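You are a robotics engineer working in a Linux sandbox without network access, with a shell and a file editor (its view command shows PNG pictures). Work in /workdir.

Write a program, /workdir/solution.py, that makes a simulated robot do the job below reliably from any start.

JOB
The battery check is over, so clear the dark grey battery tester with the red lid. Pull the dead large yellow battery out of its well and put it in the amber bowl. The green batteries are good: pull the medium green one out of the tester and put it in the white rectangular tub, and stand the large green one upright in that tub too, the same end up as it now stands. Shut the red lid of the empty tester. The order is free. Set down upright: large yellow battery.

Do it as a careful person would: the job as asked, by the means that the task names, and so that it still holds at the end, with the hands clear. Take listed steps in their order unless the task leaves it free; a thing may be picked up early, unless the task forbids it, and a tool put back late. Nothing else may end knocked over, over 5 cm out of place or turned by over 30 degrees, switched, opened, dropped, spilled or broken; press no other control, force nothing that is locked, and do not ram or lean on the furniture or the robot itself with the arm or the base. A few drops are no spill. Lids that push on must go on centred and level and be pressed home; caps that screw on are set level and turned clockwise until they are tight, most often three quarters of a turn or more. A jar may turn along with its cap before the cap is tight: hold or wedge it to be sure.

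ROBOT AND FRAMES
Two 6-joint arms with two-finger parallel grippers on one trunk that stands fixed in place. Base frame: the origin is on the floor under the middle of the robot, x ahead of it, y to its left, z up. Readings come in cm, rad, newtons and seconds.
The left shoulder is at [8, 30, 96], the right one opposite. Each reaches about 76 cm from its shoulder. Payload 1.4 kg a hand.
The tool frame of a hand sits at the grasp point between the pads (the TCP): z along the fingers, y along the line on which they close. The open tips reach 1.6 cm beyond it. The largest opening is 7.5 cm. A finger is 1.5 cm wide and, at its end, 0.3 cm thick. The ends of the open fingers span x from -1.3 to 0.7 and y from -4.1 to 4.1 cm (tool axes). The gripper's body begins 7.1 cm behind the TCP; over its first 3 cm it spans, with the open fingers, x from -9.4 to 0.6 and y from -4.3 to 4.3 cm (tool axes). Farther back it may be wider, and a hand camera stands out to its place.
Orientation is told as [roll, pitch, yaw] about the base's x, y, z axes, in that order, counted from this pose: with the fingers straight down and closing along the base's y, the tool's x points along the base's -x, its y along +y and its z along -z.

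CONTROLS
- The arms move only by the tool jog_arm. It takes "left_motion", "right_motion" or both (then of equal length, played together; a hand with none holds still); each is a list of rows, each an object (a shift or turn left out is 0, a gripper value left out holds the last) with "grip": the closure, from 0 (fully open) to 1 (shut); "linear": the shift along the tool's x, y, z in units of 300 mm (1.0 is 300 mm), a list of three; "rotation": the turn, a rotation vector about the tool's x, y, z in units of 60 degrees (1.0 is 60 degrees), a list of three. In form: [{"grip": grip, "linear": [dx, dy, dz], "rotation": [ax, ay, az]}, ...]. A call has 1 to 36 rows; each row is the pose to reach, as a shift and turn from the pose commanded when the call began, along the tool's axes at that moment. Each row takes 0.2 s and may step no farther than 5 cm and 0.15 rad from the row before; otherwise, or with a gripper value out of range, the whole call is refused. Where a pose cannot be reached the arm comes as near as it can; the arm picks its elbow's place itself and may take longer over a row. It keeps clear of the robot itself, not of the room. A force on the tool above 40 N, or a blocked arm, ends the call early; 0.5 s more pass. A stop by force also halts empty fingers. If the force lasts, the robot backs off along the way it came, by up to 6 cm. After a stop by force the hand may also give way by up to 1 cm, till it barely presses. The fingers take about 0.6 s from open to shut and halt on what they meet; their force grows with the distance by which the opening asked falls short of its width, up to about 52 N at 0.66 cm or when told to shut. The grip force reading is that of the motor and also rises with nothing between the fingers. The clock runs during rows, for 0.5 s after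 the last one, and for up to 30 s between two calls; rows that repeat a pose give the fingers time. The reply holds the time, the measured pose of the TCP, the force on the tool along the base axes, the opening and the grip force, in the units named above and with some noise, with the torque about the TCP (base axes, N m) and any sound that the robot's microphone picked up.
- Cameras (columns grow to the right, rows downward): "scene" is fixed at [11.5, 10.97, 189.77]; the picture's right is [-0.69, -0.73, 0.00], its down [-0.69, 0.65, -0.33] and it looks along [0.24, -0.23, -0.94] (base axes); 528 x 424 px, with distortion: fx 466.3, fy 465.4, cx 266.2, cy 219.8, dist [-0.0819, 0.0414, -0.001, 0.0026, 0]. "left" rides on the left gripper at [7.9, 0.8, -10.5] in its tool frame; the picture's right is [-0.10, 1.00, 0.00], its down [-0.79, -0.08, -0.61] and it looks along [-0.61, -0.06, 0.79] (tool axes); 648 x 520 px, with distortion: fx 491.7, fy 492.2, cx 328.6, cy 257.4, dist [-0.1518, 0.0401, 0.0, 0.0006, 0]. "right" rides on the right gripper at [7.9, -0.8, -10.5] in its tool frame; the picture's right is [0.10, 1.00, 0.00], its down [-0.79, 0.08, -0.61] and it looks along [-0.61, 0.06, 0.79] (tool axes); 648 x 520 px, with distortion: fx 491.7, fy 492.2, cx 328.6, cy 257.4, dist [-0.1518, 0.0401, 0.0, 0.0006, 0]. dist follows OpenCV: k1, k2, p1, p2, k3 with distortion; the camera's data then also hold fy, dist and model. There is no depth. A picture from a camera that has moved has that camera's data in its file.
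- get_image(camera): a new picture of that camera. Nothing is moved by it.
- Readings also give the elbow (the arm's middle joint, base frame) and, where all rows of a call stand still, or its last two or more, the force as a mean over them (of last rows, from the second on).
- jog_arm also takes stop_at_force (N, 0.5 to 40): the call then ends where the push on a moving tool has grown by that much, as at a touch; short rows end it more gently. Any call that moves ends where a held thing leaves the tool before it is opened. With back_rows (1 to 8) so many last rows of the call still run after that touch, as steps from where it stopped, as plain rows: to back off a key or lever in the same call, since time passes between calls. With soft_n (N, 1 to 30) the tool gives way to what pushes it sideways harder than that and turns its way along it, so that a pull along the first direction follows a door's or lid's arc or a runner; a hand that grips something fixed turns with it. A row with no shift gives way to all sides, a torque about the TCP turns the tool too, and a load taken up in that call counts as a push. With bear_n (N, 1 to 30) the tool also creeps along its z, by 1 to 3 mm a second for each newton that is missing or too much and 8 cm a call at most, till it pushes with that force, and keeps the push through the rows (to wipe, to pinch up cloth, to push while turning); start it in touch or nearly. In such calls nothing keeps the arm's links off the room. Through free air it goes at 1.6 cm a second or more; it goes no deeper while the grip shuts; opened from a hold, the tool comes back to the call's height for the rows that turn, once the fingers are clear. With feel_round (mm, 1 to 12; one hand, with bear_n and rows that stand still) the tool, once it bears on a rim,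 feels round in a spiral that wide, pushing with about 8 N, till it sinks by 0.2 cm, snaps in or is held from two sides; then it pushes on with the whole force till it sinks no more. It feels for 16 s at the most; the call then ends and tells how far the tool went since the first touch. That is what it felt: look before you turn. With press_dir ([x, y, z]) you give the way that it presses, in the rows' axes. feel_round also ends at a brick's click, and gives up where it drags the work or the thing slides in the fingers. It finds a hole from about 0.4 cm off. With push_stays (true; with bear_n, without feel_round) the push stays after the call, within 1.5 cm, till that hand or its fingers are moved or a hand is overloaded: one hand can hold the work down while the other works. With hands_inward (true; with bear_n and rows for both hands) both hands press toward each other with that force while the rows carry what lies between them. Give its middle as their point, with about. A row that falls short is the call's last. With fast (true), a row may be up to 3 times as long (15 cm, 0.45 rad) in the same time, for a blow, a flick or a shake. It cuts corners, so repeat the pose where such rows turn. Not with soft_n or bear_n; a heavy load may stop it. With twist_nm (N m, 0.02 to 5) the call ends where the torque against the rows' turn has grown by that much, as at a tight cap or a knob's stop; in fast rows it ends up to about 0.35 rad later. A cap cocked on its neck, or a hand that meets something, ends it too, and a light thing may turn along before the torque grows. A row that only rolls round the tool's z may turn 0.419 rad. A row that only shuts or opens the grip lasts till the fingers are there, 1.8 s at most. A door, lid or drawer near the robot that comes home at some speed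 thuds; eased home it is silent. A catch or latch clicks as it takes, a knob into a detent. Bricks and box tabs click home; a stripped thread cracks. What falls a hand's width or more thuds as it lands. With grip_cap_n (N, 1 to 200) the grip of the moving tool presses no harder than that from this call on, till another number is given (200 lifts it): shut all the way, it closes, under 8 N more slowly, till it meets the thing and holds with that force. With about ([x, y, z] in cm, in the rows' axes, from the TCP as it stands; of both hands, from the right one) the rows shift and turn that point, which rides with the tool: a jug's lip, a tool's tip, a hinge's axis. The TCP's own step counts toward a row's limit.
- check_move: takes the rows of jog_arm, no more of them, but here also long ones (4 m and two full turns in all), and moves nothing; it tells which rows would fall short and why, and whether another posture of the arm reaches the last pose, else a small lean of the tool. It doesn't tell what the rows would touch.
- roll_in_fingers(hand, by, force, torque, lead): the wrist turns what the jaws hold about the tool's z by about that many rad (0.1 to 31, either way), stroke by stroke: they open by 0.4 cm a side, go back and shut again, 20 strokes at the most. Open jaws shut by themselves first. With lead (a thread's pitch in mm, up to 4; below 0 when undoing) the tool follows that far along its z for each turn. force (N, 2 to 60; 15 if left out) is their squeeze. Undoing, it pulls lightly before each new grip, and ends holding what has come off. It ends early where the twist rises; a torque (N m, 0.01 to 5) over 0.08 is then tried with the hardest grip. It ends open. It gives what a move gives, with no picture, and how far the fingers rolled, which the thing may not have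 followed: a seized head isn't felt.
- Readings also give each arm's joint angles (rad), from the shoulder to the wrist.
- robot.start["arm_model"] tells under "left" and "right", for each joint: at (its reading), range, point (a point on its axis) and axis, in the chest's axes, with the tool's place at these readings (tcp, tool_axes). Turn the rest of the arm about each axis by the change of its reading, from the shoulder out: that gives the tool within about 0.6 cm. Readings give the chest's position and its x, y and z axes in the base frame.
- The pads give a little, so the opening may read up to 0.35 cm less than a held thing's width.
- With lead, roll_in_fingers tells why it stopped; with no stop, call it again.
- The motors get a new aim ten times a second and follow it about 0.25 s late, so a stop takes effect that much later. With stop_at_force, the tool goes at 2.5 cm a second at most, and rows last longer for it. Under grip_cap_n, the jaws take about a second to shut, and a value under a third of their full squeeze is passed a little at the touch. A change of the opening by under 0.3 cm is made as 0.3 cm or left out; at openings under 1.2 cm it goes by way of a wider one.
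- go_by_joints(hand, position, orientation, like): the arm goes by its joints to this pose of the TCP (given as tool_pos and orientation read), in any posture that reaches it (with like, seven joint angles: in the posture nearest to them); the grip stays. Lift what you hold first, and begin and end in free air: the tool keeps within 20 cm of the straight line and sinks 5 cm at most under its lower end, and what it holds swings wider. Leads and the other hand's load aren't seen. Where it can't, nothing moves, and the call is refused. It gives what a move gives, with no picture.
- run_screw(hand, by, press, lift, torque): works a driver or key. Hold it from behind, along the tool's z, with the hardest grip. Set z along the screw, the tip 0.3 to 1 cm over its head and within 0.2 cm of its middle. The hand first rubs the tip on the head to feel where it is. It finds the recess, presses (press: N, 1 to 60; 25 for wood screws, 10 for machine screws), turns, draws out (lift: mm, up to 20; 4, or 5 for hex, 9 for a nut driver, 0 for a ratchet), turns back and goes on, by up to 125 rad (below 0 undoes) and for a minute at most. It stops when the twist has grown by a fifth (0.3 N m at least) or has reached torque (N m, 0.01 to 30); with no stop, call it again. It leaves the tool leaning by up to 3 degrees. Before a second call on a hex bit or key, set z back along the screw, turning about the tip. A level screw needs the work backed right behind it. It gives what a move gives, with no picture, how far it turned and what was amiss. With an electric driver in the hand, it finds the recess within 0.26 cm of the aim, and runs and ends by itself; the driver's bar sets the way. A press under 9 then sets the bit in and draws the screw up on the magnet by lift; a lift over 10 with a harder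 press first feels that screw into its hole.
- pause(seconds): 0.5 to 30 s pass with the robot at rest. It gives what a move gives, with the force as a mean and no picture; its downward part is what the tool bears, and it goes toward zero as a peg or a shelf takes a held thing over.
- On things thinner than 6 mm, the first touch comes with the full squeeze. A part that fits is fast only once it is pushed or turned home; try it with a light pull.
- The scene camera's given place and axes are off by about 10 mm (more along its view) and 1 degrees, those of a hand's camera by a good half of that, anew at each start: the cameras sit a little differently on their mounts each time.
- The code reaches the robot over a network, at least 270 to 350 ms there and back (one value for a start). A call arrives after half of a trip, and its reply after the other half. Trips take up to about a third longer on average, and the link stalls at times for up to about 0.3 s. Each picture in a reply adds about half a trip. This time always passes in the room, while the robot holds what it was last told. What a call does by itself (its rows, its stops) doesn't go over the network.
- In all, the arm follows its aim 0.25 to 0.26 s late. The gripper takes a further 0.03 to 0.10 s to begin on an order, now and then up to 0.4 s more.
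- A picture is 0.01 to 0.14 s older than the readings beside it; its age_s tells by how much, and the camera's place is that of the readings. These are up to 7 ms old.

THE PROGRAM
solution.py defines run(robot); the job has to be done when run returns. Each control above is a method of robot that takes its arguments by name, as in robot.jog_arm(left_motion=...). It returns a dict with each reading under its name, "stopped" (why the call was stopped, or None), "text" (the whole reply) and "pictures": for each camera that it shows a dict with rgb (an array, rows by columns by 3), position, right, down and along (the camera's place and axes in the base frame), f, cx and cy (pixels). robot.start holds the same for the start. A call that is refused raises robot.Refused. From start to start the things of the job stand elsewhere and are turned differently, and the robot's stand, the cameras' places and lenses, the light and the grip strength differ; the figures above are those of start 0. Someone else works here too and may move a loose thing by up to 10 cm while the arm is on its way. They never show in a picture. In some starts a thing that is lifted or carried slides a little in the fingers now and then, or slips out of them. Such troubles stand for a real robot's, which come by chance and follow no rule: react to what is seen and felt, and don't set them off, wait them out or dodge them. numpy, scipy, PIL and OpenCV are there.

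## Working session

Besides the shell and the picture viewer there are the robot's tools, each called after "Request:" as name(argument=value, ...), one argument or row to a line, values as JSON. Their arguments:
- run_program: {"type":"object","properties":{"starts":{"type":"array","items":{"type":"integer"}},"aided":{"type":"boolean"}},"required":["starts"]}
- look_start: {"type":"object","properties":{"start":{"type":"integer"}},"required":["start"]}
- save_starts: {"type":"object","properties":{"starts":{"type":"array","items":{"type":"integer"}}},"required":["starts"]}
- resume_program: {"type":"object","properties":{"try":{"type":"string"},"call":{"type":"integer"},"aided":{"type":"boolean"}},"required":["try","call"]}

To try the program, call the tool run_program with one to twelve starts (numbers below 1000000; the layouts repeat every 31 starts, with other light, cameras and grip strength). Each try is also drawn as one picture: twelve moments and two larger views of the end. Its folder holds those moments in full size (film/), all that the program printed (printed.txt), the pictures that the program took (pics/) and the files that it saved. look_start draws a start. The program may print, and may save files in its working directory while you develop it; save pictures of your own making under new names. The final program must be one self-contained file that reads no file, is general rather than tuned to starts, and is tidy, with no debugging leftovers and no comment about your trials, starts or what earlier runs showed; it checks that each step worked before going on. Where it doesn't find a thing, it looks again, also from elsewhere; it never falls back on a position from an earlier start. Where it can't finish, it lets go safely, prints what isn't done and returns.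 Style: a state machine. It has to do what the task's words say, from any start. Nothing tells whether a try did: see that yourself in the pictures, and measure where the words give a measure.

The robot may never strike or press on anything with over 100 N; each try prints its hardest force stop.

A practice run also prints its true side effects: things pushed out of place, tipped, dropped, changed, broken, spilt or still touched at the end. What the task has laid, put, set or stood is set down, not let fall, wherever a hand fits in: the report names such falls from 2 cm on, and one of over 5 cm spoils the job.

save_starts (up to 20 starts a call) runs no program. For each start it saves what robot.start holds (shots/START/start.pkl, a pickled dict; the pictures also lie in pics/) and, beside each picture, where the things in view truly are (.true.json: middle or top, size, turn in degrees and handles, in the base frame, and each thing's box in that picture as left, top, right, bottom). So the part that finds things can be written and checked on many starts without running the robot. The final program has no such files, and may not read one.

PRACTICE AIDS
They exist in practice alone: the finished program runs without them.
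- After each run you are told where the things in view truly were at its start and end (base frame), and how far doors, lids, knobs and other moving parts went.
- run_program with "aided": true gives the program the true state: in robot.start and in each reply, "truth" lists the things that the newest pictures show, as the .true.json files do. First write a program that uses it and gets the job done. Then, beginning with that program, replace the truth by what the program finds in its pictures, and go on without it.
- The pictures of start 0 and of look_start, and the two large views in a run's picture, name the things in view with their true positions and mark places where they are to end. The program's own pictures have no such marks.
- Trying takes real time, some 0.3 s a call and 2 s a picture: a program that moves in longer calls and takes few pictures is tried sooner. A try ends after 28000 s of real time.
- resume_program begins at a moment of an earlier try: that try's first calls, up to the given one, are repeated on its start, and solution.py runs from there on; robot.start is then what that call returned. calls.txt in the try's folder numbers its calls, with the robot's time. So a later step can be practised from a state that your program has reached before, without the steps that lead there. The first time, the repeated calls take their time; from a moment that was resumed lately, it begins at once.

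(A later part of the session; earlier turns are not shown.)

```bash
cd /workdir && cat src/40_things.py
```

```text
# ---------------------------------------------------------------- the things of the job

class Cell:
    """A battery. Its pose is that of its middle, with z toward the banded end."""

    def __init__(self, name, colour, radius, length, label, well, home, upright):
        self.name, self.colour, self.radius, self.length = name, colour, radius, length
        self.label, self.well, self.home, self.upright = label, well, home, upright
        self.in_well, self.set_down, self.sure_of_ends = well is not None, False, np.inf
        self.pose = self.last_place = None
        self.model = Model(self.parts(np.zeros(3), "bare"))
        self.rims = np.array([radius * heading(angle) + share * length * UP
                              for angle in np.arange(8) * 45 * DEG for share in (-0.5, 0, 0.5)])

    def lose(self, place):
        self.in_well, self.pose, self.last_place, self.sure_of_ends = False, None, place, 0

    def weigh_ends(self, evidence):
        """Add up what the pictures say about which end is which, and turn the pose round if they are against it."""
        self.sure_of_ends += evidence
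        if self.sure_of_ends < 0:
            self.pose, self.sure_of_ends = end_for_end(self, self.pose), -self.sure_of_ends

    def span(self, kind):
        """How far apart the fingers stay in this kind of grasp."""
        return self.length if kind == "ends" else 2 * self.radius

    def release_opening(self, held):
        return FULL_OPENING if abs(held.R[1, 2]) > 0.7 else 2 * self.radius + 1.8

    def on_its_head(self):
        return self.upright and on_end(self.pose) and not stands(self.pose)

    def height(self, pose):
        """How high the middle is over the floor when the battery rests like this."""
        return self.length / 2 * abs(pose.R[2, 2]) + self.radius * norm(pose.R[:2, 2])

    def parts(self, middle, ends):
        """The label, the band above it and the metal foot."""
        foot, top = middle[2] - self.length / 2, middle[2] + self.length / 2
        return [Cylinder(self.colour, self.radius, foot + 0.04, foot + self.label, middle[:2]),
                Cylinder(ends, self.radius, foot + self.label, top - 0.15, middle[:2]),
                Cylinder(ends, self.radius - 0.03, foot, foot + 0.04, middle[:2])]


class Tester:
    """The battery tester. Its frame lies on the counter under the lid's hinge, x pointing behind it."""

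    NAME, LEAST_SCORE = "tester", 0.5
    HINGE = np.array([0, 0, 7.7])
    MIDDLE = np.array([-3, 0, 5.0])
    LID_OPEN = 100 * DEG
    BODY = [Box("dark", [-7.89, -5.97, 0], [0.38, 5.97, 1.07]),
            Box("dark", [-7.89, -5.97, 1], [-5.93, 5.97, 2.52]),
            Box("dark", [-0.4, -2.93, 1], [0.4, 2.93, 7.2]),
            Box("pale", [-7.6, -5.21, 2.52], [-5.83, 1.55, 2.54]),
            Cylinder("dark", 2.13, 1, 2.79, (-3, 3.4)),
            Cylinder("dark", 1.68, 1, 3.93, (-3, -0.8)),
            Cylinder("dark", 1.08, 1, 3.8, (-3, -4.09))]

    def __init__(self):
        self.pose, self.lid = None, self.LID_OPEN

    def lid_parts(self, angle):
        pose = Pose(self.HINGE, rot([0, angle, 0]))
        return [Box("red", [-4.56, -5.51, -0.11], [0.29, 5.51, 0.15], pose),
                Box("red", [-6.17, -1.44, -0.11], [-4.46, 1.44, 0.15], pose)]

    def on_lid(self, angle, far):
        """The point of the lid's middle line that far from the hinge, in the tester's frame."""
        return self.HINGE + far * np.array([-np.cos(angle), 0, np.sin(angle)])

    def model(self, cells, lid=None):
        held = [part for cell in cells if cell.in_well for part in cell.parts(cell.well, "plain")]
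        return Model(self.BODY + self.lid_parts(self.lid if lid is None else lid) + held)

    def blocks(self):
        """Back, front, half width and height of the base, the wells and the lid."""
        tab = self.on_lid(self.lid, 6.2)
        return [(0.4, -7.9, 6, 2.5), (0.4, -5.1, 5.5, 3.9), (max(0.4, tab[0]), min(-0.4, tab[0]), 5.5, tab[2] + 0.2)]

    def depth(self, points):
        """How far inside the base the points lie, seen from above."""
        return ([4.15, 6] - np.abs(self.pose.inner(points)[..., :2] + [3.75, 0])).min(-1)


class Tub:
    """The white rectangular tub, with its long side along x."""

    NAME, LEAST_SCORE = "tub", 0.47
    HALF = np.array([10.0, 7.0])
    HEIGHT, FLOOR, WALL = 4.0, 0.4, 0.8
    WALLS = Model([Box("plain", [-10, -7, 0], [10, -6.7, 4]), Box("plain", [-10, 6.7, 0], [10, 7, 4]),
                   Box("plain", [-10, -7, 0], [-9.7, 7, 4]), Box("plain", [9.7, -7, 0], [10, 7, 4])])

    def __init__(self):
        self.pose = None

    def spots(self):
        return self.pose.outer([[x, y, self.FLOOR] for x in (-5.5, -4, -2, 0, 2, 4, 5.5) for y in (-2.5, 0, 2.5)])

    def depth(self, points):
        """How far inside the rim the points lie, seen from above."""
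        return (self.HALF - np.abs(self.pose.inner(points)[..., :2])).min(-1)


class Bowl:
    """The shallow amber bowl."""

    NAME, LEAST_SCORE = "bowl", 0.55
    RADIUS, HEIGHT, FLOOR, WALL = 9.8, 4.5, 0.7, 2.5

    def __init__(self):
        self.pose = None

    def spots(self):
        ring = [2 * heading(angle) for angle in np.arange(8) * 45 * DEG]
        return self.pose.outer([0 * UP] + ring) + self.FLOOR * UP

    def depth(self, points):
        """How far inside the rim the points lie, seen from above."""
        return self.RADIUS - norm(self.pose.inner(points)[..., :2])


def job_cells():
    return [Cell("large green battery", "green", 1.62, 6.1, 4.8, None, "tub", True),
            Cell("large yellow battery", "yellow", 1.62, 6.1, 4.85, np.array([-3, 3.4, 4.25]), "bowl", True),
            Cell("medium green battery", "green", 1.27, 5.0, 3.9, np.array([-3, -0.8, 4.8]), "tub", False)]


def sight_tester(view, model, guess, span):
    """Fit the tester in a hand's picture, searching span pixels round the guess."""
    shift, _ = slide(view, model, guess, span, 4)
    middle = guess.outer(Tester.MIDDLE)
    turn = view.camera.R @ (np.array([-shift[1], shift[0], 0]) / view.focal[0])
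    guess = guess.turned(turn, view.camera.p)
    return fit([(view, model)], guess, guess.outer(Tester.MIDDLE), spread_of([1.5] * 3, [0.08] * 3))


def lid_angle(view, tester, pose):
    """The angle at which the lid's outline meets most red edges."""
    def match(angle):
        _, pixels, normals, ranks = trace(view, tester.model([], angle), pose)
        red = (ranks == 0) & view.shows(pixels)
        inner, outer = (sample(view.maps["red"], pixels[red] + side * normals[red]) for side in (-2.5, 2.5))
        return (inner - outer).sum() / (red.sum() + 20)

    return max(np.arange(0, 101) * DEG, key=match)


def sight_cell(view, cell, guess, shifts, turns, axes=np.eye(3)):
    """Fit a battery in a hand's picture near a guess; shifts and turns (in these axes) tell how near."""
    ray = guess.p - view.camera.p
    pixels_per_cm = view.focal[0] / norm(ray)
    labels, spread = view.label_view(cell.colour, norm(ray)), spread_of(shifts, turns, axes)
    starts = []
    for scale in (0.86, 0.93, 1, 1.07, 1.15):
        start = guess.shifted((scale - 1) * ray)
        shift, contrast = slide(labels, cell.model, start, 1.5 * pixels_per_cm, max(2, int(pixels_per_cm / 12)))
        starts.append((contrast, start.shifted(view.camera.R[:, :2] @ shift * scale / pixels_per_cm)))
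    reaches = np.maximum(3, np.round(pixels_per_cm * np.array([0.4, 0.3, 0.2, 0.14, 0.1])))
    fits = [fit([(labels, cell.model)], guess, guess.p, spread, reaches, start)
            for _, start in sorted(starts, key=lambda pair: pair[0])[-3:]]
    pose, found = max(fits, key=lambda pair: pair[1] - 0.02 * norm((pair[0].p - guess.p) @ axes / shifts) ** 2)
    return pose, found * (colour_share(view, cell.model, pose, 0) > 0.25)


def stands(pose):
    return pose.R[2, 2] > 0.975


def on_end(pose):
    return abs(pose.R[2, 2]) > 0.975


def lies(pose):
    return abs(pose.R[2, 2]) < 0.25


def has_moved(pose, before, angle):
    return norm(pose.p - before.p) > 2 or pose.R[:, 2] @ before.R[:, 2] < np.cos(angle)


def sight_resting(view, cell, guess, doubt):
    """Fit a battery that stands, lies or leans within doubt cm of a guess."""
    turns = [0.02, 0.02, 0] if on_end(guess) else [0.06, 0.06, 0.25] if lies(guess) else [0.2, 0.2, 0.2]
    pose, found = sight_cell(view, cell, guess, [doubt, doubt, 0.35 if lies(guess) else 0.6], turns)
    if on_end(pose):
        pose = Pose(pose.p, np.eye(3) if stands(pose) else FINGERS_DOWN)
    return pose, found


def end_for_end(cell, pose):
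    """The pose that leaves the label where it is and has the band at its other end."""
    return pose.turned(np.pi * pose.R[:, 0], pose.outer([0, 0, (cell.label - cell.length) / 2]))


def band_match(view, cell, pose):
    """How much the ring beyond the label looks like the band, from 0 to 1: dark on yellow, evenly white on green."""
    eye, end = pose.inner(view.camera.p), cell.label - cell.length / 2
    ring = np.array([cell.radius * heading(bearing(eye) + turn) for turn in np.linspace(-55, 55, 13) * DEG])
    band, label = (pose.outer(ring[:, None] + (end + heights[:, None]) * UP)
                   for heights in (np.linspace(0.25, 0.9, 6), np.linspace(0.3 - cell.label, -0.3, 16)))
    seen = np.array([view.sees(line).all() for line in band])
    if seen.sum() < 5:
        return 0.5
    band, label = (np.log(sample(view.image[..., 1], view.project(points[seen])) + 8) for points in (band, label))
    shade = np.median(band - np.percentile(label, 85 if cell.colour == "yellow" else 15, axis=1, keepdims=True))
    if cell.colour == "yellow":
        return ramp(shade, 0, -0.7)
    return ramp(np.median(band.std(1)), 0.05, 0.012) * ramp(abs(shade - 0.68), 0.45, 0.15)


def end_evidence(view, cell, pose):
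    """How much a picture says that a battery has its band where the pose has it, and not at the other end."""
    broadside = ramp(norm(np.cross(unit(pose.p - view.camera.p), pose.R[:, 2])), 0.7, 0.93)
    return broadside * (band_match(view, cell, pose) - band_match(view, cell, end_for_end(cell, pose)))


def spot_cell(view, cell, pixel, floor):
    """Fit a battery to a patch of its colour. Standing is taken as likelier than lying, and that than leaning."""
    distance = norm(view.on_plane(pixel, floor + cell.radius) - view.camera.p)
    labels, pixels_per_cm = view.label_view(cell.colour, distance), view.focal[0] / distance

    def guess(tilt, yaw):
        pose = Pose(0 * UP, rot(yaw * DEG * UP) @ rot([0, tilt * DEG, 0]))
        to_middle = (cell.length - cell.label) / 2 * pose.R[:, 2]
        label = view.on_plane(pixel, floor + cell.height(pose) - to_middle[2])
        pose = pose.shifted(label + to_middle)
        shift, contrast = slide(labels, cell.model, pose, 2 * pixels_per_cm, max(2, int(pixels_per_cm / 7)))
        shifted = view.on_plane(pixel + shift, label[2])
        return contrast, pose if shifted is None else pose.shifted(shifted - label)

    groups = [[guess(0, 0), guess(180, 0)], [guess(90, yaw) for yaw in range(0, 360, 20)],
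              [guess(tilt, yaw) for tilt in (30, 55, 125) for yaw in range(0, 360, 30)]]
    sights = [sight_resting(view, cell, pose, 3) for group in groups
              for _, pose in sorted(group, key=lambda pair: pair[0])[-3:]]
    return max(sights, key=lambda pair: pair[1] + 0.16 * on_end(pair[0]) + 0.1 * lies(pair[0]))


def colour_share(view, model, pose, index):
    """How much of a round part shows its colour, where the picture should show that part."""
    part, eye = model.parts[index], pose.inner(view.camera.p)
    across = np.linspace(-0.8, 0.8, 7) * part.radius
    points = np.stack(np.meshgrid(across, across, np.linspace(*part.ends, 12)[1:-1]), -1).reshape(-1, 3)
    points = points[norm(points[:, :2]) < 0.85 * part.radius] + part.centre
    pixels = view.project(pose.outer(points))
    seen = view.sees(pose.outer(points)) & (model.cast(eye, points)[1] == index)
    return np.mean(sample(view.maps[part.colour], pixels[seen]) > 0.35) if seen.sum() > 10 else 0.0


def blobs(view, colour, least, known=()):
    """Middle pixel and area of each patch of a colour, the largest first. Known batteries are left out."""
    mask = ((view.maps[colour] > 0.4) & ~view.hidden).astype(np.uint8)
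    for cell in known:
        corners = view.project(cell.pose.outer(1.15 * cell.rims)).astype(np.int32)
        cv2.fillConvexPoly(mask, cv2.convexHull(corners), 0)
    mask = cv2.morphologyEx(mask, cv2.MORPH_CLOSE, np.ones((5, 5), np.uint8))
    _, _, stats, middles = cv2.connectedComponentsWithStats(mask)
    areas = stats[1:, cv2.CC_STAT_AREA]
    return [(middles[1 + i], areas[i]) for i in np.argsort(-areas) if areas[i] >= least]
```

```bash
cd /workdir && cat src/50_scene.py
```

```text
# ---------------------------------------------------------------- the scene camera

class SceneView(View):
    """A picture from the fixed camera, in which the arms hide a part."""

    def __init__(self, picture, hands):
        super().__init__(picture)
        mask = np.zeros(self.hidden.shape, np.uint8)
        for hand in hands:
            for centre, radius in hand.body():
                pixels = (radius + (0.7 if hand.calibrated else 2)) * self.focal[0] / self.camera.inner(centre)[2]
                cv2.circle(mask, tuple(int(value) for value in self.project(centre)), int(pixels), 1, -1)
        self.hidden = mask > 0


class Chart:
    """The counter as seen from straight above, true to scale at one height."""

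    STEP, BORDER = 0.25, 14

    def __init__(self, view, height, middle=(55, 0), half=(25, 55)):
        self.places = self.grid(*np.add(half, self.BORDER)) + [middle[0], middle[1], COUNTER + height]
        self.pixels = view.project(self.places).astype(np.float32)
        self.seen = np.float32(view.shows(self.pixels))

    def grid(self, *half):
        x, y = (np.arange(-round(far / self.STEP), round(far / self.STEP) + 1) * self.STEP for far in half)
        return np.stack(np.meshgrid(x, y, [0.0], indexing="ij"), -1)[:, :, 0]

    def draw(self, image):
        return cv2.remap(np.float32(image), self.pixels, None, cv2.INTER_LINEAR)

    def mean(self, layer, kernel):
        """The layer's mean under a kernel that is set on every place. It shrinks where little is seen."""
        kernel = np.float32(kernel / np.abs(kernel).sum())
        total, weight = (cv2.filter2D(np.float32(image), -1, mask, borderType=cv2.BORDER_CONSTANT)
                         for image, mask in ((layer * self.seen, kernel), (self.seen, np.abs(kernel))))
        return total / (0.85 * weight + 0.15)

    def peak(self, score):
        inside = (slice(int(self.BORDER / self.STEP), -int(self.BORDER / self.STEP)),) * 2
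        best = np.unravel_index(score[inside].argmax(), score[inside].shape)
        return score[inside][best], np.r_[self.places[inside][best][:2], COUNTER]


def find_bowl(view, *region):
    """The bowl is an orange disc. Gives how well it shows, and its pose."""
    chart = Chart(view, Bowl.HEIGHT - 0.3, *region)
    radius = norm(chart.grid(12, 12)) - Bowl.RADIUS
    orange = chart.draw(view.maps["orange"])
    rim = chart.mean(orange, (-2 < radius) & (radius < -0.2)) - chart.mean(orange, (0 < radius) & (radius < 1.8))
    score, place = chart.peak(0.7 * rim + 0.3 * chart.mean(orange, radius < 0))
    return score, level(place)


def find_tub(view, *region):
    """The tub is a rectangle of straight edges round a pale, smooth floor. Gives how well it shows, and its pose."""
    chart = Chart(view, Tub.HEIGHT - 0.3, *region)
    light = chart.draw(view.maps["pale"])
    slope = np.gradient(light, axis=0) + 1j * np.gradient(light, axis=1)
    lines = slope ** 2 / (np.abs(slope) ** 2 + 0.02 ** 2)
    grid, options = chart.grid(13, 13), []
    plain = (np.abs(slope) < 0.02) & (light > np.percentile(light, 90) - 0.55)
    floor = chart.mean(plain, norm(grid) < Tub.HALF[1] - 2)
    for yaw in np.arange(0, 180, 4) * DEG:
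        inside = Tub.HALF - np.abs(level(0 * UP, yaw).inner(grid)[..., :2])
        band = np.exp(-0.5 * ((inside.min(-1) - 0.2) / 0.35) ** 2) * np.sign(inside[..., 1] - inside[..., 0])
        score, place = chart.peak(chart.mean((lines * np.exp(-2j * yaw)).real, band) * ramp(floor, 0, 0.6))
        options.append((score, level(place, yaw)))
    return max(options, key=lambda option: option[0])


def find_tester(view, model, lid):
    """The tester is fitted with the middle of its lid on each red patch. Gives how well it shows, and its pose."""
    starts = []
    for pixel, _ in blobs(view, "red", 25)[:8]:
        place = view.on_plane(pixel, COUNTER + lid[2])
        for yaw in np.arange(-180, 180, 15) * DEG if place is not None else ():
            guess = level(place - rot(yaw * UP) @ lid, yaw)
            shift, contrast = slide(view, model, guess, 10, 1)
            shifted = view.on_plane(pixel + shift, place[2])
            starts.append((contrast, guess if shifted is None else guess.shifted(shifted - place)))
    options = [fit([(view, model)], guess, guess.outer(Tester.MIDDLE), spread_of([2, 2, 0], [0, 0, 0.2]), (6, 4, 3, 3))[::-1]
               for _, guess in sorted(starts, key=lambda pair: pair[0])[-4:]]
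    return max(options, key=lambda option: option[0], default=(0, None))


def above_or_beside(height, top, beside):
    """Distance from an upright solid, given the height of a point and how far it is beside the solid."""
    above = height - top
    return np.where((above > 0) & (beside > 0), np.hypot(above, beside), np.maximum(above, beside))


class Scene:
    """What is known of the things on the counter, and how pictures update it."""

    def __init__(self, robot, hands):
        self.robot, self.hands, self.cells = robot, hands, job_cells()
        self.tester, self.tub, self.bowl = Tester(), Tub(), Bowl()
        self.counter = None

    # ---- what is known

    def home(self, cell):
        return getattr(self, cell.home)

    def others(self, cell):
        return [other for other in self.cells if other is not cell and other.pose is not None]

    def is_done(self, cell):
        return (cell.set_down and cell.pose is not None and self.home(cell).depth(cell.pose.p) > 0
                and (stands(cell.pose) or not cell.upright))

    def floor_at(self, points):
        in_bowl = self.bowl.depth(points)
        return (COUNTER + Tub.FLOOR * (self.tub.depth(points) > 0) + 2.5 * (self.tester.depth(points) > 0.5)
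                + (Bowl.FLOOR + 3 * ramp(-in_bowl, -5, 0) ** 2) * (in_bowl > Bowl.WALL))

    def room(self, points, cell):
        """How far the points are from walls, tester and other batteries, less the doubt about their places."""
        high, rooms = points[..., 2] - COUNTER, []
        for home in (self.tub, self.bowl):
            beside = np.abs(home.depth(points) - home.WALL / 2) - home.WALL / 2
            rooms.append(above_or_beside(high, home.HEIGHT, beside) - 0.7)
        for other in self.others(cell):
            if not (other.in_well and cell.in_well):
                local = other.pose.inner(points)
                beside = norm(local[..., :2]) - other.radius
                rooms.append(above_or_beside(np.abs(local[..., 2]), other.length / 2, beside) - 0.4)
        x, y, _ = np.moveaxis(self.tester.pose.inner(points), -1, 0)
        for back, front, wide, top in self.tester.blocks()[:1 if cell.in_well else 3]:
            rooms.append(above_or_beside(high, top, np.max([x - back, front - x, np.abs(y) - wide], 0)) - 0.3)
        return np.min(rooms, 0)

    def is_counter(self, spot):
        """Whether the counter, which is much paler than the floor, reaches well round this spot."""
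        view = self.counter
        ring = view.project([spot + far * heading(angle) for far in (3, 4.5) for angle in np.arange(12) * 30 * DEG])
        pale = np.percentile(view.maps["pale"], 90) - 0.6
        return np.mean(view.shows(ring) & (sample(view.maps["pale"], ring) > pale)) > 0.9

    # ---- the tester, the tub and the bowl

    def look(self):
        return SceneView(self.robot.get_image(camera="scene")["pictures"]["scene"], self.hands)

    def find(self, view, thing, *region):
        if thing is self.tester:
            return max((find_tester(view, thing.model(self.cells, lid), thing.on_lid(lid, 2.5))
                        for lid in {thing.lid, Tester.LID_OPEN}), key=lambda option: option[0])
        return (find_tub if thing is self.tub else find_bowl)(view, *region)

    def relocate(self, thing, pose):
        """Give a thing a new pose. The batteries in it go along."""
        for cell in self.cells:
            if thing is self.tester and cell.in_well:
                cell.pose = level(pose.outer(cell.well))
            elif thing is self.home(cell) and self.is_done(cell) and norm(pose.p - thing.pose.p) > 1:
                cell.pose = cell.pose.shifted(pose.p - thing.pose.p)
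        thing.pose = pose

    def survey(self, view, things):
        """Find these things anew. Gives those that did not show."""
        missing = []
        for thing in things:
            score, pose = self.find(view, thing)
            if score > thing.LEAST_SCORE:
                self.relocate(thing, pose)
            else:
                missing.append(thing)
        return missing

    def follow(self, home):
        """Look whether the tub or bowl, which the arm may partly hide, has been moved. If so, take its new place."""
        view = self.look()
        (here, _), (best, pose) = (self.find(view, home, home.pose.p, (far, far)) for far in (1.5, 12))
        moved = best > max(here + 0.15, home.LEAST_SCORE)
        if moved:
            self.relocate(home, pose)
        return moved

    def see_tester(self, view, model=None):
        """Update the tester from a hand's picture. Gives its pose as this picture shows it."""
        model, known = model or self.tester.model(self.cells), self.tester.pose
        pose, found = fit([(view, model)], known, known.outer(Tester.MIDDLE), spread_of([1] * 3, [0.02, 0.02, 0.04]))
        if found < 0.6:
            pose, found = max((pose, found), sight_tester(view, model, known, 240), key=lambda pair: pair[1])
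        if found < 0.5:
            raise Setback("the tester is not where it was")
        upright = level(0 * UP, bearing(pose.R[:, 0]))
        self.tester.pose = upright.shifted(pose.outer(Tester.MIDDLE) - upright.outer(Tester.MIDDLE))
        for cell in self.cells:
            if cell.in_well:
                cell.pose = level(pose.outer(cell.well))
        return pose

    def see_lid(self, view):
        self.tester.lid = lid_angle(view, self.tester, self.see_tester(view, Model(Tester.BODY)))

    # ---- the batteries

    def see_well(self, view, cell):
        """Update the tester, and look whether this battery is in its well."""
        pose = self.see_tester(view)
        cell.in_well = colour_share(view, Model(cell.parts(cell.well, "plain") + Tester.BODY), pose, 0) > 0.15
        cell.pose = level(pose.outer(cell.well)) if cell.in_well else None
        return cell.in_well

    def check_well(self, view, cell):
        """Look whether a lost battery has gone back into its well."""
        seat = level(self.see_tester(view).outer(cell.well))
        self.screen(view, cell)
        pose, found = sight_resting(view, cell, seat, 1)
        if found > 0.5 and norm(pose.p - seat.p) < 0.7 and end_evidence(view, cell, seat) >= 0:
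            cell.in_well, cell.pose, cell.sure_of_ends = True, seat, np.inf

    def screen(self, view, cell):
        """Tell the view what may hide a part of this battery."""
        view.screens = [(Tub.WALLS, self.tub.pose), (self.tester.model([]), self.tester.pose)]
        view.screens += [(other.model, other.pose) for other in self.others(cell)]

    def off_floor(self, cell, pose):
        """How far a battery in this pose is from the height at which it would rest there."""
        return abs(pose.p[2] - self.floor_at(pose.p) - cell.height(pose))

    def see_cell(self, view, cell):
        """Update a battery from a hand's picture. Gives whether it is about where it was."""
        place = cell.pose.p
        if cell.in_well:
            there = self.see_well(view, cell)
        else:
            self.screen(view, cell)
            cell.pose, found = sight_resting(view, cell, cell.pose, 1.5)
            there = found > 0.4 and self.off_floor(cell, cell.pose) < 2.5
            cell.weigh_ends(end_evidence(view, cell, cell.pose))
        if not there:
            cell.lose(place)
        return there

    def spot(self, view, cell):
        """Search a hand's picture for a lost battery. One that the picture's edge cuts off needs another look."""
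        self.screen(view, cell)
        for pixel, area in blobs(view, cell.colour, 150, self.others(cell))[:5]:
            middle = view.on_plane(pixel, COUNTER + 2.5)
            if middle is None or norm(middle - view.camera.p) > 60 or view.on_plane(pixel, COUNTER + 7) is None:
                continue
            if 0.15 < area / (2 * cell.radius * cell.label * (view.focal[0] / norm(middle - view.camera.p)) ** 2) < 2.5:
                pose, found = spot_cell(view, cell, pixel, self.floor_at(middle))
                if found > 0.55 and self.off_floor(cell, pose) < 1.7:
                    cell.last_place = pose.p
                    if view.shows(view.project(pose.outer(cell.rims))).mean() > 0.85:
                        cell.pose = pose
                        cell.weigh_ends(end_evidence(view, cell, pose))
                    return

    def take_stock(self, view):
        """Check the loose batteries that a hand's picture should show, and search it for the lost ones."""
        for cell in self.cells:
            if cell.pose is not None and not cell.in_well:
                self.screen(view, cell)
                if view.sees(cell.pose.outer(cell.rims)).mean() > 0.6 and norm(cell.pose.p - view.camera.p) < 42:
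                    self.see_cell(view, cell)
        for cell in self.cells:
            if cell.pose is None:
                self.spot(view, cell)

    def patches(self, cell):
        """Places where the scene camera shows the colour of a lost battery, the likeliest first."""
        view = self.look()
        near = self.tester.pose.p if cell.last_place is None else cell.last_place
        places = [view.on_plane(pixel, COUNTER + cell.radius)
                  for pixel, area in blobs(view, cell.colour, 15, self.others(cell)) if area < 900]
        return sorted((place for place in places if norm(place - near) < 35), key=lambda place: norm(place - near))
```

```bash
cd /workdir && cat src/30_vision.py
```

```text
# ---------------------------------------------------------------- pictures

LABEL_TINTS = {"green": (-2.2, 2.2, 0.0), "yellow": (-1.2, 2.7, -1.5)}


def camera_pose(picture):
    axes = np.c_[picture["right"], picture["down"], picture["along"]]
    return Pose(np.array(picture["position"], float), rot(rotvec(axes)))


def ramp(value, low, high):
    return np.clip((value - low) / (high - low), 0, 1)


def sample(image, pixels):
    return map_coordinates(image, [pixels[..., 1], pixels[..., 0]], order=1, mode="nearest")


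class View:
    """A picture with its camera's pose and a map for each colour that is looked for."""

    def __init__(self, picture, camera=None, blur=0.6):
        self.picture, self.camera = picture, camera or camera_pose(picture)
        self.focal = np.array([picture["f"], picture.get("fy", picture["f"])])
        self.centre = np.array([picture["cx"], picture["cy"]])
        self.dist = np.array(picture.get("dist", np.zeros(5)), float)
        self.image = image = cv2.GaussianBlur(picture["rgb"].astype(np.float32), (0, 0), blur)
        self.hidden, self.screens = np.zeros(image.shape[:2], bool), []
        r, g, b = np.moveaxis(image / (image.max(2, keepdims=True) + 12), 2, 0)
        light = np.log(image.mean(2) + 8) / 1.2
        self.maps = {
            "red": ramp(r - g - 0.6 * np.abs(g - b), 0.1, 0.36),
            "orange": ramp(r - b, 0.3, 0.5) * ramp(r - g, 0.1, 0.2) * ramp(g - b, 0.03, 0.1),
            "yellow": ramp(np.minimum(r, g) - b - 0.8 * np.maximum(np.abs(r - g) - 0.2, 0), 0.15, 0.5),
            "green": ramp(g - r - 1.5 * np.maximum(b - g, 0), 0.03, 0.28),
            "pale": light,
            "dark": -light,
            "bare": light,
        }

    def label_view(self, colour, distance):
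        """This view with a map for labels that far away, in which their print is filled in."""
        size = 2 * int(0.4 * self.focal[0] / distance) + 1
        disc = cv2.getStructuringElement(cv2.MORPH_ELLIPSE, (size, size))
        tint = self.image @ np.float32(LABEL_TINTS[colour]) / (cv2.GaussianBlur(self.image.max(2), (0, 0), 10) + 12)
        view = copy(self)
        view.maps = {**self.maps, colour: 0.55 * np.tanh(cv2.morphologyEx(tint, cv2.MORPH_CLOSE, disc) / 0.45)}
        return view

    def project(self, points):
        local = self.camera.inner(points)
        depth = np.maximum(local[..., 2], 0.1)
        x, y = local[..., 0] / depth, local[..., 1] / depth
        k1, k2, p1, p2, k3 = self.dist
        r2 = np.minimum(x * x + y * y, 1.5)
        gain = 1 + r2 * (k1 + r2 * (k2 + r2 * k3))
        return self.centre + self.focal * np.stack([x * (gain + 2 * p1 * y) + p2 * (r2 + 2 * x * x),
                                                    y * (gain + 2 * p2 * x) + p1 * (r2 + 2 * y * y)], -1)

    def on_plane(self, pixel, height):
        """The point at that height which the pixel shows, or None if it looks over the plane."""
        flat = ((np.array(pixel, float) - self.centre) / self.focal).reshape(1, 1, 2)
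        ray = self.camera.R @ np.r_[cv2.undistortPoints(flat, np.eye(3), self.dist).ravel(), 1]
        length = (height - self.camera.p[2]) / (ray[2] or 1e-9)
        return self.camera.p + length * ray if 0 < length < 200 else None

    def shows(self, pixels):
        size = np.array(self.hidden.shape[::-1])
        column, row = np.moveaxis(np.clip(pixels, 0, size - 1).astype(int), -1, 0)
        return ((pixels > 2) & (pixels < size - 3)).all(-1) & ~self.hidden[row, column]

    def screened(self, points):
        """Which of these points lie behind one of the things listed as screens."""
        behind = np.zeros(len(points), bool)
        for model, pose in self.screens:
            eye = pose.inner(self.camera.p)
            for part in model.parts:
                length = part.hit(eye, pose.inner(points) - eye)
                behind |= (length > 0) & (length < 1)
        return behind

    def sees(self, points):
        return self.shows(self.project(points)) & ~self.screened(points)


class HandView(View):
    """A picture from a hand camera, in which the gripper hides a part."""

    def __init__(self, picture, hand, joints):
        super().__init__(picture, blur=0.9)
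        self.hand, self.joints, self.width = hand, joints, hand.width
        self.place()

    def place(self):
        """Set the camera's pose and the gripper's mask from the hand's present calibration."""
        self.tool = self.hand.true(self.joints)
        self.camera = self.tool @ self.hand.mount
        mask = np.zeros(self.hidden.shape, np.uint8)
        for corners in Fingers(self.width).faces():
            rim = np.vstack([np.linspace(a, b, 6) for a, b in zip(corners, np.roll(corners, -1, 0))])
            cv2.fillPoly(mask, [self.project(self.tool.outer(rim)).astype(np.int32)], 1)
        self.hidden = cv2.dilate(mask, np.ones((7, 7), np.uint8)) > 0


# ---------------------------------------------------------------- shapes

class Box:
    def __init__(self, colour, low, high, pose=ORIGIN):
        self.colour, self.ends, self.pose = colour, np.array([low, high], float), pose

    def hit(self, eye, rays):
        rays = rays @ self.pose.R
        along = (self.ends - self.pose.inner(eye))[:, None] / np.where(np.abs(rays) < 1e-9, 1e-9, rays)
        enter, leave = along.min(0).max(1), along.max(0).min(1)
        return np.where(enter <= leave, enter, np.inf)

    def edges(self, eye):
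        points, ways = [], []
        for axis, way in enumerate(np.eye(3)):
            low, high = self.ends[:, axis]
            steps = np.linspace(low, high, max(2, int((high - low) / 0.4) + 1))[1:-1]
            for picks in ((0, 0), (0, 1), (1, 0), (1, 1)):
                corner = self.ends[np.roll((0,) + picks, axis), range(3)] * (1 - way)
                points.append(corner + steps[:, None] * way)
                ways.append(np.tile(way, (len(steps), 1)))
        return self.pose.outer(np.vstack(points)), np.vstack(ways) @ self.pose.R.T


class Cylinder:
    def __init__(self, colour, radius, low, high, centre=(0, 0)):
        self.colour, self.radius, self.ends, self.centre = colour, radius, (low, high), np.r_[centre, 0.0]

    def hit(self, eye, rays):
        eye = eye - self.centre
        a, b = (rays[:, :2] ** 2).sum(1) + 1e-12, rays[:, :2] @ eye[:2]
        square = b * b - a * (eye[:2] @ eye[:2] - self.radius ** 2)
        half = np.sqrt(np.maximum(square, 0))
        caps = (np.array(self.ends) - eye[2])[:, None] / np.where(np.abs(rays[:, 2]) < 1e-9, 1e-9, rays[:, 2])
        enter, leave = np.maximum((-b - half) / a, caps.min(0)), np.minimum((half - b) / a, caps.max(0))
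        return np.where((square > 0) & (enter <= leave), enter, np.inf)

    def edges(self, eye):
        eye = eye - self.centre
        graze = np.arccos(min(1, self.radius / (norm(eye[:2]) + 1e-9)))
        heights = np.linspace(*self.ends, max(4, int((self.ends[1] - self.ends[0]) / 0.2) + 2))[1:-1]
        angles = bearing(eye) + np.linspace(0, 2 * np.pi, 32, endpoint=False)
        ring = np.c_[np.cos(angles), np.sin(angles), 0 * angles]
        points = [self.radius * heading(bearing(eye) + turn) + heights[:, None] * UP for turn in (-graze, graze)]
        points += [self.radius * ring + end * UP for end in self.ends]
        ways = [np.tile(UP, (2 * len(heights), 1))] + [np.cross(UP, ring)] * 2
        return np.vstack(points) + self.centre, np.vstack(ways)


class Model:
    """Coloured solids. Where two colours meet in a view, the first of them in COLOURS marks the edge.

    A bare part may be lighter or darker than what lies behind it; a plain one only hides things.
    """

    COLOURS = ("red", "yellow", "green", "pale", "dark", "bare", "plain")
    DARK, BARE, PLAIN = 4, 5, 6

    def __init__(self, parts):
        self.parts = parts
        self.ranks = np.array([self.COLOURS.index(part.colour) for part in parts])

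    def cast(self, eye, points):
        """Colour rank and index of the part that each line of sight meets first; past the last if none."""
        lengths = np.array([part.hit(eye, points - eye) for part in self.parts])
        first, met = lengths.argmin(0), np.isfinite(lengths.min(0))
        return np.where(met, self.ranks[first], len(self.COLOURS)), np.where(met, first, len(self.parts))

    def outline(self, eye):
        """Points on the edges seen from eye, the way out of their colour, and that colour's rank."""
        edges = [part.edges(eye) for part in self.parts]
        points = np.vstack([edge[0] for edge in edges])
        owner = np.repeat(range(len(edges)), [len(edge[0]) for edge in edges])
        normals = unit(np.cross(np.vstack([edge[1] for edge in edges]), points - eye))
        (a, part_a), (b, part_b) = self.cast(eye, points + 0.01 * normals), self.cast(eye, points - 0.01 * normals)
        first, second = np.minimum(a, b), np.maximum(a, b)
        keep = (a != b) & ((part_a == owner) | (part_b == owner)) & (first < self.PLAIN)
        keep &= (first != self.DARK) | (second != self.PLAIN)
        return points[keep], (normals * np.where(a < b, -1, 1)[:, None])[keep], first[keep]


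class Fingers:
    """The outline of the two fingers as the hand's own camera sees it, in the tool frame."""

    CORNERS = np.array([[-5.26, 0, -5.0], [-0.66, 0, 1.57], [0.63, 0, 1.6], [0.63, 0.27, 1.6],
                        [0.66, 0.74, -1.11], [0.68, 2.55, -5.5], [0.68, 2.6, -7.5], [0.68, 0, -7.5]])
    POINTS_PER_EDGE = (16, 3, 2, 8, 10)

    def __init__(self, width):
        self.sides = [(self.CORNERS + [0, width / 2, 0]) * [1, side, 1] for side in (-1, 1)]

    def faces(self):
        palm = np.array([[0.6, -6, -5.9], [0.6, 6, -5.9], [0.6, 6, -10], [0.6, -6, -10]])
        return self.sides + [corners[[0, 1, 2, 7]] for corners in self.sides] + [palm]

    def outline(self, eye):
        points, normals = [], []
        for side, corners in zip((-1, 1), self.sides):
            for a, b, count in zip(corners, corners[1:], self.POINTS_PER_EDGE):
                points.append(np.linspace(a, b, 2 * count + 1)[1::2])
                normals.append(side * unit(np.cross(b - a, points[-1] - eye)))
        points = np.vstack(points)
        return points, np.vstack(normals), np.full(len(points), Model.DARK)


# ---------------------------------------------------------------- fitting shapes to pictures

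def trace(view, model, pose):
    """The model's outline in the picture: its points, their pixels, outward normals and colour ranks."""
    points, normals, ranks = model.outline(pose.inner(view.camera.p))
    pixels = view.project(pose.outer(points))
    return points, pixels, unit(view.project(pose.outer(points + 0.05 * normals)) - pixels), ranks


def find_edges(view, model, pose, reach):
    """Look across the outline for the edges. Gives points, edge pixels, normals and edge strengths."""
    points, pixels, normals, ranks = trace(view, model, pose)
    seen = view.sees(pose.outer(points))
    points, pixels, normals, ranks = points[seen], pixels[seen], normals[seen], ranks[seen]
    steps = np.arange(-reach - 1, reach + 1.01, 0.5)
    profile = np.zeros((len(points), len(steps)))
    for rank in set(ranks):
        own = ranks == rank
        profile[own] = sample(view.maps[Model.COLOURS[rank]], pixels[own, None] + steps[:, None] * normals[own, None])
    fall, steps = profile[:, :-4] - profile[:, 4:], steps[2:-2]
    fall[ranks == Model.BARE] = 2 * np.abs(fall[ranks == Model.BARE])
    best = np.clip((fall * np.exp(-0.5 * (steps / reach) ** 2)).argmax(1), 1, len(steps) - 2)
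    before, peak, after = (fall[range(len(best)), best + k] for k in (-1, 0, 1))
    offset = steps[best] + 0.25 * np.clip((before - after) / np.minimum(before - 2 * peak + after, -1e-9), -2, 2)
    strength = ramp(peak, 0.06, 0.25) * np.where(ranks > 2, 0.6, 1)
    return points, pixels + offset[:, None] * normals, normals, strength


def fit(sights, pose, pivot, spread, reaches=(16, 12, 8, 5, 4, 3), start=None):
    """Move a pose until the models lie on their edges in the (view, model) sights.

    The rows of spread are the likely shifts and turns (about pivot). The search begins at
    the place of start, if given. Gives the pose and the share of the outline that was found.
    """
    def moved(amounts):
        twist = amounts @ spread
        return pose.turned(twist[3:], pivot).shifted(twist[:3])

    def gaps(amounts):
        now = moved(amounts)
        return np.concatenate([((view.project(now.outer(points)) - pixels) * normals).sum(1)
                               for (view, _), (points, pixels, normals, _) in zip(sights, edges)])

    amounts, free = np.linalg.pinv(spread[:, :3].T) @ ((start or pose).p - pose.p), np.eye(len(spread))
    for reach in reaches:
        edges = [find_edges(view, model, moved(amounts), reach) for view, model in sights]
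        strength = np.concatenate([edge[3] for edge in edges])
        if len(strength) < 20:
            return pose, 0.0
        for _ in range(3):
            gap = gaps(amounts)
            slope = np.array([gaps(amounts + 1e-3 * step) - gap for step in free]) / 1e-3
            weighted = slope * strength ** 2 / ((reach / 4) ** 2 + gap ** 2)
            amounts = amounts - np.linalg.solve(weighted @ slope.T + free, weighted @ gap + amounts)
    return moved(amounts), np.mean((np.abs(gaps(amounts)) < reaches[-1] / 2) & (strength > 0.15))


def spread_of(shifts, turns, axes=np.eye(3)):
    return np.diag(np.r_[shifts, turns]) @ np.kron(np.eye(2), axes.T)


def slide(view, model, pose, span, cell):
    """The pixel shift, within span, at which the model's outline meets most contrast, and that contrast."""
    points, pixels, normals, ranks = trace(view, model, pose)
    ranks = np.where(view.screened(pose.outer(points)), -1, ranks)
    count = int(span / cell)
    score = np.zeros((2 * count + 1,) * 2)
    for rank in set(ranks) - {-1}:
        image = cv2.GaussianBlur(view.maps[Model.COLOURS[rank]], (0, 0), 0.7 * cell)[::cell, ::cell]
        free = ~view.hidden[::cell, ::cell]
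        image, free = (np.pad(layer, 2 * count + 3) for layer in (image * (0.4 if rank > 2 else 1), free))
        for pixel, normal in zip(pixels[ranks == rank] / cell + count + 3, normals[ranks == rank]):
            ends = np.round([pixel - 1.5 * normal, pixel + 1.5 * normal]).astype(int)
            if ends.min() >= 0 and (ends.max(0) + 2 * count < image.shape[::-1]).all():
                inner, outer = (np.s_[row:row + 2 * count + 1, column:column + 2 * count + 1] for column, row in ends)
                contrast = (image[inner] - image[outer]) * (free[inner] & free[outer])
                score += np.abs(contrast) if rank == Model.BARE else contrast
    row, column = np.unravel_index(score.argmax(), score.shape)
    return (np.array([column, row]) - count) * cell, score.max() / max(len(pixels), 1)


def fit_mount(hand, views):
    """Measure where the hand's camera sits from the outline of the fingers in its pictures."""
    grid = np.stack(np.meshgrid(*[np.arange(-2, 2.01, 0.2)] * 3), -1).reshape(-1, 3)
    score, sights = -0.4 * norm(grid) ** 2, []
    for view in views:
        view, fingers = View(view.picture, hand.told_mount, blur=1.0), Fingers(view.width)
        points, _, normals, _ = trace(view, fingers, ORIGIN)
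        pixels = view.project(points + grid[:, None])
        contrast = sample(view.maps["dark"], pixels - 5 * normals) - sample(view.maps["dark"], pixels + 5 * normals)
        score += np.clip(contrast, -0.2, 0.5).sum(1)
        sights.append((view, fingers))
    start = ORIGIN.shifted(grid[score.argmax()])
    tool, found = fit(sights, start, hand.told_mount.p, spread_of([0.6] * 3, [0.012] * 3), (14, 10, 6, 4, 3))
    return tool.inverse() @ hand.told_mount, found
```

```bash
cd /workdir && cat mk.sh dev/spy.py dev/drop.py dev/res.py dev/lib.py dev/lg.sh dev/sum.sh; ls dev; ls
```

```text
#!/bin/sh
# usage: mk.sh [final | extra files...]
cd /workdir
if [ "$1" = final ]; then cat src/[0-9]*.py > solution.py
else cat src/[0-9]*.py "$@" dev/spy.py > solution.py; fi
python3 -m py_compile solution.py && wc -l solution.py


# ======== dev harness
import pickle, os, traceback
np.set_printoptions(precision=2, suppress=True, linewidth=200)
_LOG=[]; _N=[0]
def note(*a): print(*a, file=open('log.txt','a'))
class Spy:
    def __init__(s,r): s.r=r; s.start=r.start; s.Refused=r.Refused; s.truth=r.start.get('truth'); s.clock=0; s.seen=set()
    def __getattr__(s,name):
        def call(**kw):
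            rep=getattr(s.r,name)(**kw); _LOG.append((name,{k:v for k,v in kw.items() if 'motion' not in k},rep))
            if rep.get('truth'): s.truth=rep['truth']
            if name=='get_image':
                T=[f"{t['name'].split()[0 if t['name'].endswith('y') else -1]}{t['centre']}"+(f"t{t['tilt']}" if t.get('tilt') else '')+(f"a{t['now']}" if 'now' in t else '') for t in rep.get('truth') or [] if 'batter' in t['name'] or 'bowl' in t['name']]
                T=[t for t in T if t not in s.seen]; s.seen|=set(T)
                note(f"[{len(_LOG)}] pic {kw['camera']}",' '.join(sorted(T)))
            else:
                n='left' if 'left_motion' in kw else 'right'; s.clock=rep['clock']
                extra=[l for l in rep['text'].split('\n') if not l.startswith(('left_','right_','chest','clock')) and 'joints allow' not in l and l.strip()]
                note(f"[{len(_LOG)}] {n[0]} t={rep['clock']:.0f} n={len(kw.get(n+'_motion',[]))} read={np.array(rep[n+'_tool_pos'])} F={np.array(rep[n+'_ft_force'])} w={rep[n+'_width']} gf={rep[n+'_finger_force']}",rep['stopped'] or '',extra or '')
            return rep
        return call
def _overlay(view,items,txt=''):
    im=(255*(view.picture['rgb']/255.)**0.7).astype(np.uint8)
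    for model,pose in items:
        for u in trace(view,model,pose)[1]:
            if np.abs(u).max()<3000: cv2.circle(im,tuple((u*16).astype(int)),16,(0,255,255),-1,cv2.LINE_AA,4)
    if isinstance(view,HandView): im=np.ascontiguousarray(im[::-1,::-1])
    cv2.putText(im,txt,(5,im.shape[0]-10),0,0.8,(255,0,255),2)
    _N[0]+=1; cv2.imwrite(f'o{len(_LOG):03d}_{_N[0]:03d}.jpg',im[...,::-1])
_fit=fit; _Q=[0]
def _show(view,model,P,f):
    _overlay(view,[(model,P)],f'{len(_LOG)} f={f:.2f}'); note(f"     fit {P.p} up={P.R[:,2]} f={f:.2f}",f"tool {view.tool.inner(P.p)}" if hasattr(view,'tool') and norm(view.tool.p-P.p)<4 else '')
def fit(sights,*a,**k):
    P,f=_fit(sights,*a,**k)
    if not _Q[0]: _show(*sights[0],P,f)
    return P,f
_sc=sight_cell
def sight_cell(view,cell,*a,**k):
    _Q[0]=1; P,f=_sc(view,cell,*a,**k); _Q[0]=0; _show(view,cell.model,P,f)
    if hasattr(view,'tool'): _SIGHTS.append(_dumps(dict(n=len(_LOG),camera=view.camera,tool=view.tool,width=view.width,side=view.hand.side,screens=view.screens,cell=cell.name,args=a,pose=P,found=f)))
    return P,f
def _scored(name):
    f=globals()[name]
    def g(view,*a):
        _Q[0]=1; sc,P=f(view,*a); _Q[0]=0; note(f"     {name} {sc:.2f}",P and P.p[:2],P and round(bearing(P.R[:,0])/DEG)); return sc,P
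    globals()[name]=g
for _n in ('find_tub','find_bowl','find_tester'): _scored(_n)
def _noted(cls,name,fmt):
    f=getattr(cls,name) if cls else globals()[name]
    def g(*a,**k):
        r=f(*a,**k); note('    ',name,fmt(r,*a)); return r
    setattr(cls,name,g) if cls else globals().__setitem__(name,g)
_noted(None,'lid_angle',lambda r,*a:round(r/DEG)); _noted(None,'end_evidence',lambda r,*a:round(float(r),2))
_noted(Planner,'route',lambda r,*a:[x.p for x in r]); _noted(Scene,'patches',lambda r,*a:[x[:2] for x in r])
_noted(Planner,'plan',lambda r,s,c,h:(c.name,r and (r.hand.side,r.kind,round(float(r.cost),1))))
import io
_SNAP=[]; _SIGHTS=[]
class _P(pickle.Pickler):
    def persistent_id(s,o):
        if isinstance(o,Spy): return 'ROBOT'
        if isinstance(o,type) and globals().get(o.__name__) is o and o.__name__ not in('Rotation',): return o.__name__
        if isinstance(o,np.ndarray) and o.size>100000 and o.dtype!=np.uint8 and s.lean: return 'BIG'
        if isinstance(o,dict) and 'arm_model' in o and s.lean: return 'BIG'
def _dumps(o,lean=True):
    b=io.BytesIO(); p=_P(b); p.lean=lean; p.dump(o); return b.getvalue()
def _loads(b,robot=None):
    u=pickle.Unpickler(io.BytesIO(b)); u.persistent_load=lambda k: robot if k=='ROBOT' else None if k=='BIG' else globals()[k]
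    return u.load()
def _snap(job):
    c=job.scene.counter; job.scene.counter=None; a=job.planner.attitudes; job.planner.attitudes=None
    b=_dumps(job); job.scene.counter=c; job.planner.attitudes=a; return b
def restore(run_dir,call,robot,state=None):
    """the job as it was at the last state boundary at or before that call"""
    n,name,b=[x for x in pickle.load(open(f'/workdir/runs/{run_dir}/snap.pkl','rb')) if x[0]<=call and state in(None,x[1])][-1]
    job=_loads(b,robot); S,L=pickle.load(open(f'/workdir/runs/{run_dir}/log.pkl','rb'))
    job.planner.attitudes=attitudes(); job.planner.__dict__.setdefault('tried',[]); job.__dict__.setdefault('grasp',Grasp(0,job.hand,None,'top',5))
    for h in job.hands:
        if 'left_tool_pos' in robot.start: h.reply=robot.start
        elif h.reply is None: h.reply=S
        if n!=call: h.resync()
    pics=[e[2] for e in L[:n] if e[0]=='get_image' and e[1]['camera']=='scene']
    if pics: job.scene.counter=View(pics[0]['pictures']['scene'])
    return job,name
def _wrap(name):
    f=getattr(Job,name)
    def g(self):
        _SNAP.append((len(_LOG),name,_snap(self)))
        x=''
        if name=='aim':
            A=self.grasp.axes; x=f"{self.grasp.kind} o{self.grasp.opening:.1f} {self.hand.side} tilt {np.arccos(-A[2,2])/DEG:.0f} yaw {bearing(A[:,2])/DEG:.0f} slope {np.arcsin(A[2,1])/DEG:.0f} skew {np.arcsin(abs(self.cell.pose.R[:,2]@A[:,1]))/DEG:.0f} at {self.cell.pose.p} up {self.cell.pose.R[:,2]}"
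        if name=='lower': x=f"place {self.place.spot} yaw {bearing(self.place.axes[:,2])/DEG:.0f} c{self.place.cost:.1f} {self.place.final} held {self.held.p} {self.held.R[:,2]}"
        note(f"== {name}",self.cell.name if self.cell else '',x)
        try: return f(self)
        except Setback as e: note('!! SETBACK',name,e); raise
    g.__name__=name; setattr(Job,name,g)
import inspect,re
_src=open('/workdir/src/70_job.py').read().split('# ---- states',1)[1]
for _n in re.findall(r'    def (\w+)\(self\):',_src):
    if _n!='let_go': _wrap(_n)
_run=run
def run(robot):
    try: _run(Spy(robot))
    finally: _save(robot)
def _save(robot):
    pickle.dump((robot.start,_LOG),open('log.pkl','wb')); pickle.dump(_SNAP,open('snap.pkl','wb')); pickle.dump(_SIGHTS,open('sights.pkl','wb'))


# ---- practice fixture: stage a fallen battery by opening the fingers on the way
import pickle as _pk
_route=Planner.route; _DROP={}; _RNG=[None]
def _route2(self,cell,hand,held,down):
    way=_route(self,cell,hand,held,down)
    if _RNG[0] is None: _RNG[0]=np.random.default_rng(int(hand.robot.start['pictures']['scene']['rgb'].sum())+SEED)
    g=_RNG[0]
    if _DROP.get(cell.name,0)>=1 or g.random()>(0.5 if cell.name.startswith('medium') else 1): 
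        _DROP[cell.name]=1; return way
    _DROP[cell.name]=1
    poses=[hand.goal]
    for p in way: poses+=poses[-1].steps_to(p,1.5,0.08)
    k=int(len(poses)*g.uniform(0.15,1)); lean=g.uniform(5,30)*DEG*heading(g.uniform(0,6.28))
    last=poses[k].turned(lean,poses[k].p)
    if hand.margin(last)<0: last=poses[k]
    hand.move(*poses[1:k],last)
    note('!! staged drop',cell.name,(hand.pose@held).p)
    hand.grip(6.5); hand.grip(0)
    raise Setback('staged drop')
Planner.route=_route2
SEED=0


def run(robot):
    best=None
    for line in open('/workdir/dev/resume.txt'):
        d,call,*state=line.split(); call=int(call)
        t=[float(l.split()[1]) for l in open(f'/workdir/runs/{d}/calls.txt') if l.split()[0]==str(call)][0]
        gap=abs(t-robot.start['clock'])
        if best is None or gap<best[0]: best=(gap,d,call,state[0] if state else None)
    assert best[0]<1.5,best
    job,name=restore(best[1],best[2],robot,best[3])
    note('resumed',best,name)
    if name=='pull_lid' and best[1]<'020': name='check_lid'
    job.wake=getattr(job,name); job.run()
import glob,pickle,sys,os,json,time
src=''.join(open(f).read() for f in sorted(glob.glob('/workdir/src/[0-8]*.py')))
exec(compile(src,'/workdir/dev/_all.py','exec')); open('/workdir/dev/_all.py','w').write(src)
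np.set_printoptions(precision=2,suppress=True,linewidth=200)
class Fake:
    class Refused(Exception): pass
    def __init__(s,st): s.start=pickle.load(open(f'/workdir/shots/{st%31}/start.pkl','rb')) if isinstance(st,int) else st
def mosaic(ims,cols,out='/workdir/v/a.png',scale=1):
    ims=list(ims); h=max(i.shape[0] for i in ims); w=max(i.shape[1] for i in ims)
    ims=[np.pad(i,((0,h-i.shape[0]),(0,w-i.shape[1]),(0,0))) for i in ims]
    while len(ims)%cols: ims.append(ims[0]*0)
    M=np.vstack([np.hstack(ims[i:i+cols]) for i in range(0,len(ims),cols)])
    if scale!=1: M=cv2.resize(M,None,fx=scale,fy=scale,interpolation=cv2.INTER_AREA if scale<1 else cv2.INTER_CUBIC)
    cv2.imwrite(out,M[...,::-1])
def overlay(view,items,txt='',gamma=0.7):
    im=(255*(view.picture['rgb']/255.)**gamma).astype(np.uint8)
    for model,pose in items:
        for u in trace(view,model,pose)[1]:
            if np.abs(u).max()<3000: cv2.circle(im,tuple((u*16).astype(int)),16,(0,255,255),-1,cv2.LINE_AA,4)
    if isinstance(view,HandView): im=np.ascontiguousarray(im[::-1,::-1])
    cv2.putText(im,txt,(5,im.shape[0]-10),0,0.7,(255,0,255),2)
    return im
#!/bin/sh
# lg.sh RUN FROM TO : states, pictures and setbacks between two calls
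awk -v a=$2 -v b=$3 '/^\[/{n=substr($1,2)+0} n>=a&&n<=b' /workdir/runs/$1/log.txt | grep -v "find_\|^== \(recover\|survey\|calibrate\|choose\)\|pic scene *$" | if [ -z "$4" ]; then grep -v "^     fit\|^\[[0-9]*\] [lr] t=.*gf=[0-9.]* *$"; else cat; fi | sed 's/np.float64//; s/ battery//g; s/array//g; s/the commanded pose.*//' | cut -c1-210
#!/bin/sh
# short trace of runs: sum.sh 018
for d in /workdir/runs/$1_start*; do echo "--- $(basename $d) $(grep -c '^\[' $d/log.txt) calls $(grep -o ' t=[0-9]*' $d/log.txt | tail -1) lid $(grep lid_angle $d/log.txt | awk '{printf "%s ",$2}') presses $(sed -n '/== press_lid/,/== check_lid/p' $d/log.txt | grep -c '^\[') clicks $(grep -c click $d/log.txt)"; awk '/^\[/{n=$1} /^!!/{print n, substr($0,12,110)} /^== (examine|hang|search)/{print n,$0}' $d/log.txt | head -${2:-14}; done
G.pkl
_all.py
a10.py
a7.py
a8.py
a9.py
base.py
cases.py
crop.py
data.py
drop.py
e1.py
e10.py
e11.py
e12.py
e2.py
e3.py
e4.py
e5.py
e6.py
e7.py
e8.py
e9.py
ed.py
edge.py
fallback1.py
fing.py
kin.py
lg.sh
lib.py
mount.pkl
ov.py
ovs.py
pics.py
reach.py
replay.py
res.py
resume.txt
s1.py
s2.py
s3.py
spy.py
src_v1
stub.py
sum.sh
t1.py
t10.py
t11.py
t12.py
t13.py
t14.py
t15.py
t2.py
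t3.py
t4.py
t5.py
t6.py
t7.py
t8.py
t9.py
tmodel.py
__pycache__
dev
hm.py
mk.sh
mont.py
ov.py
pics
runs
shots
solution.py
src
start0
summ.py
v
zoom.py
```

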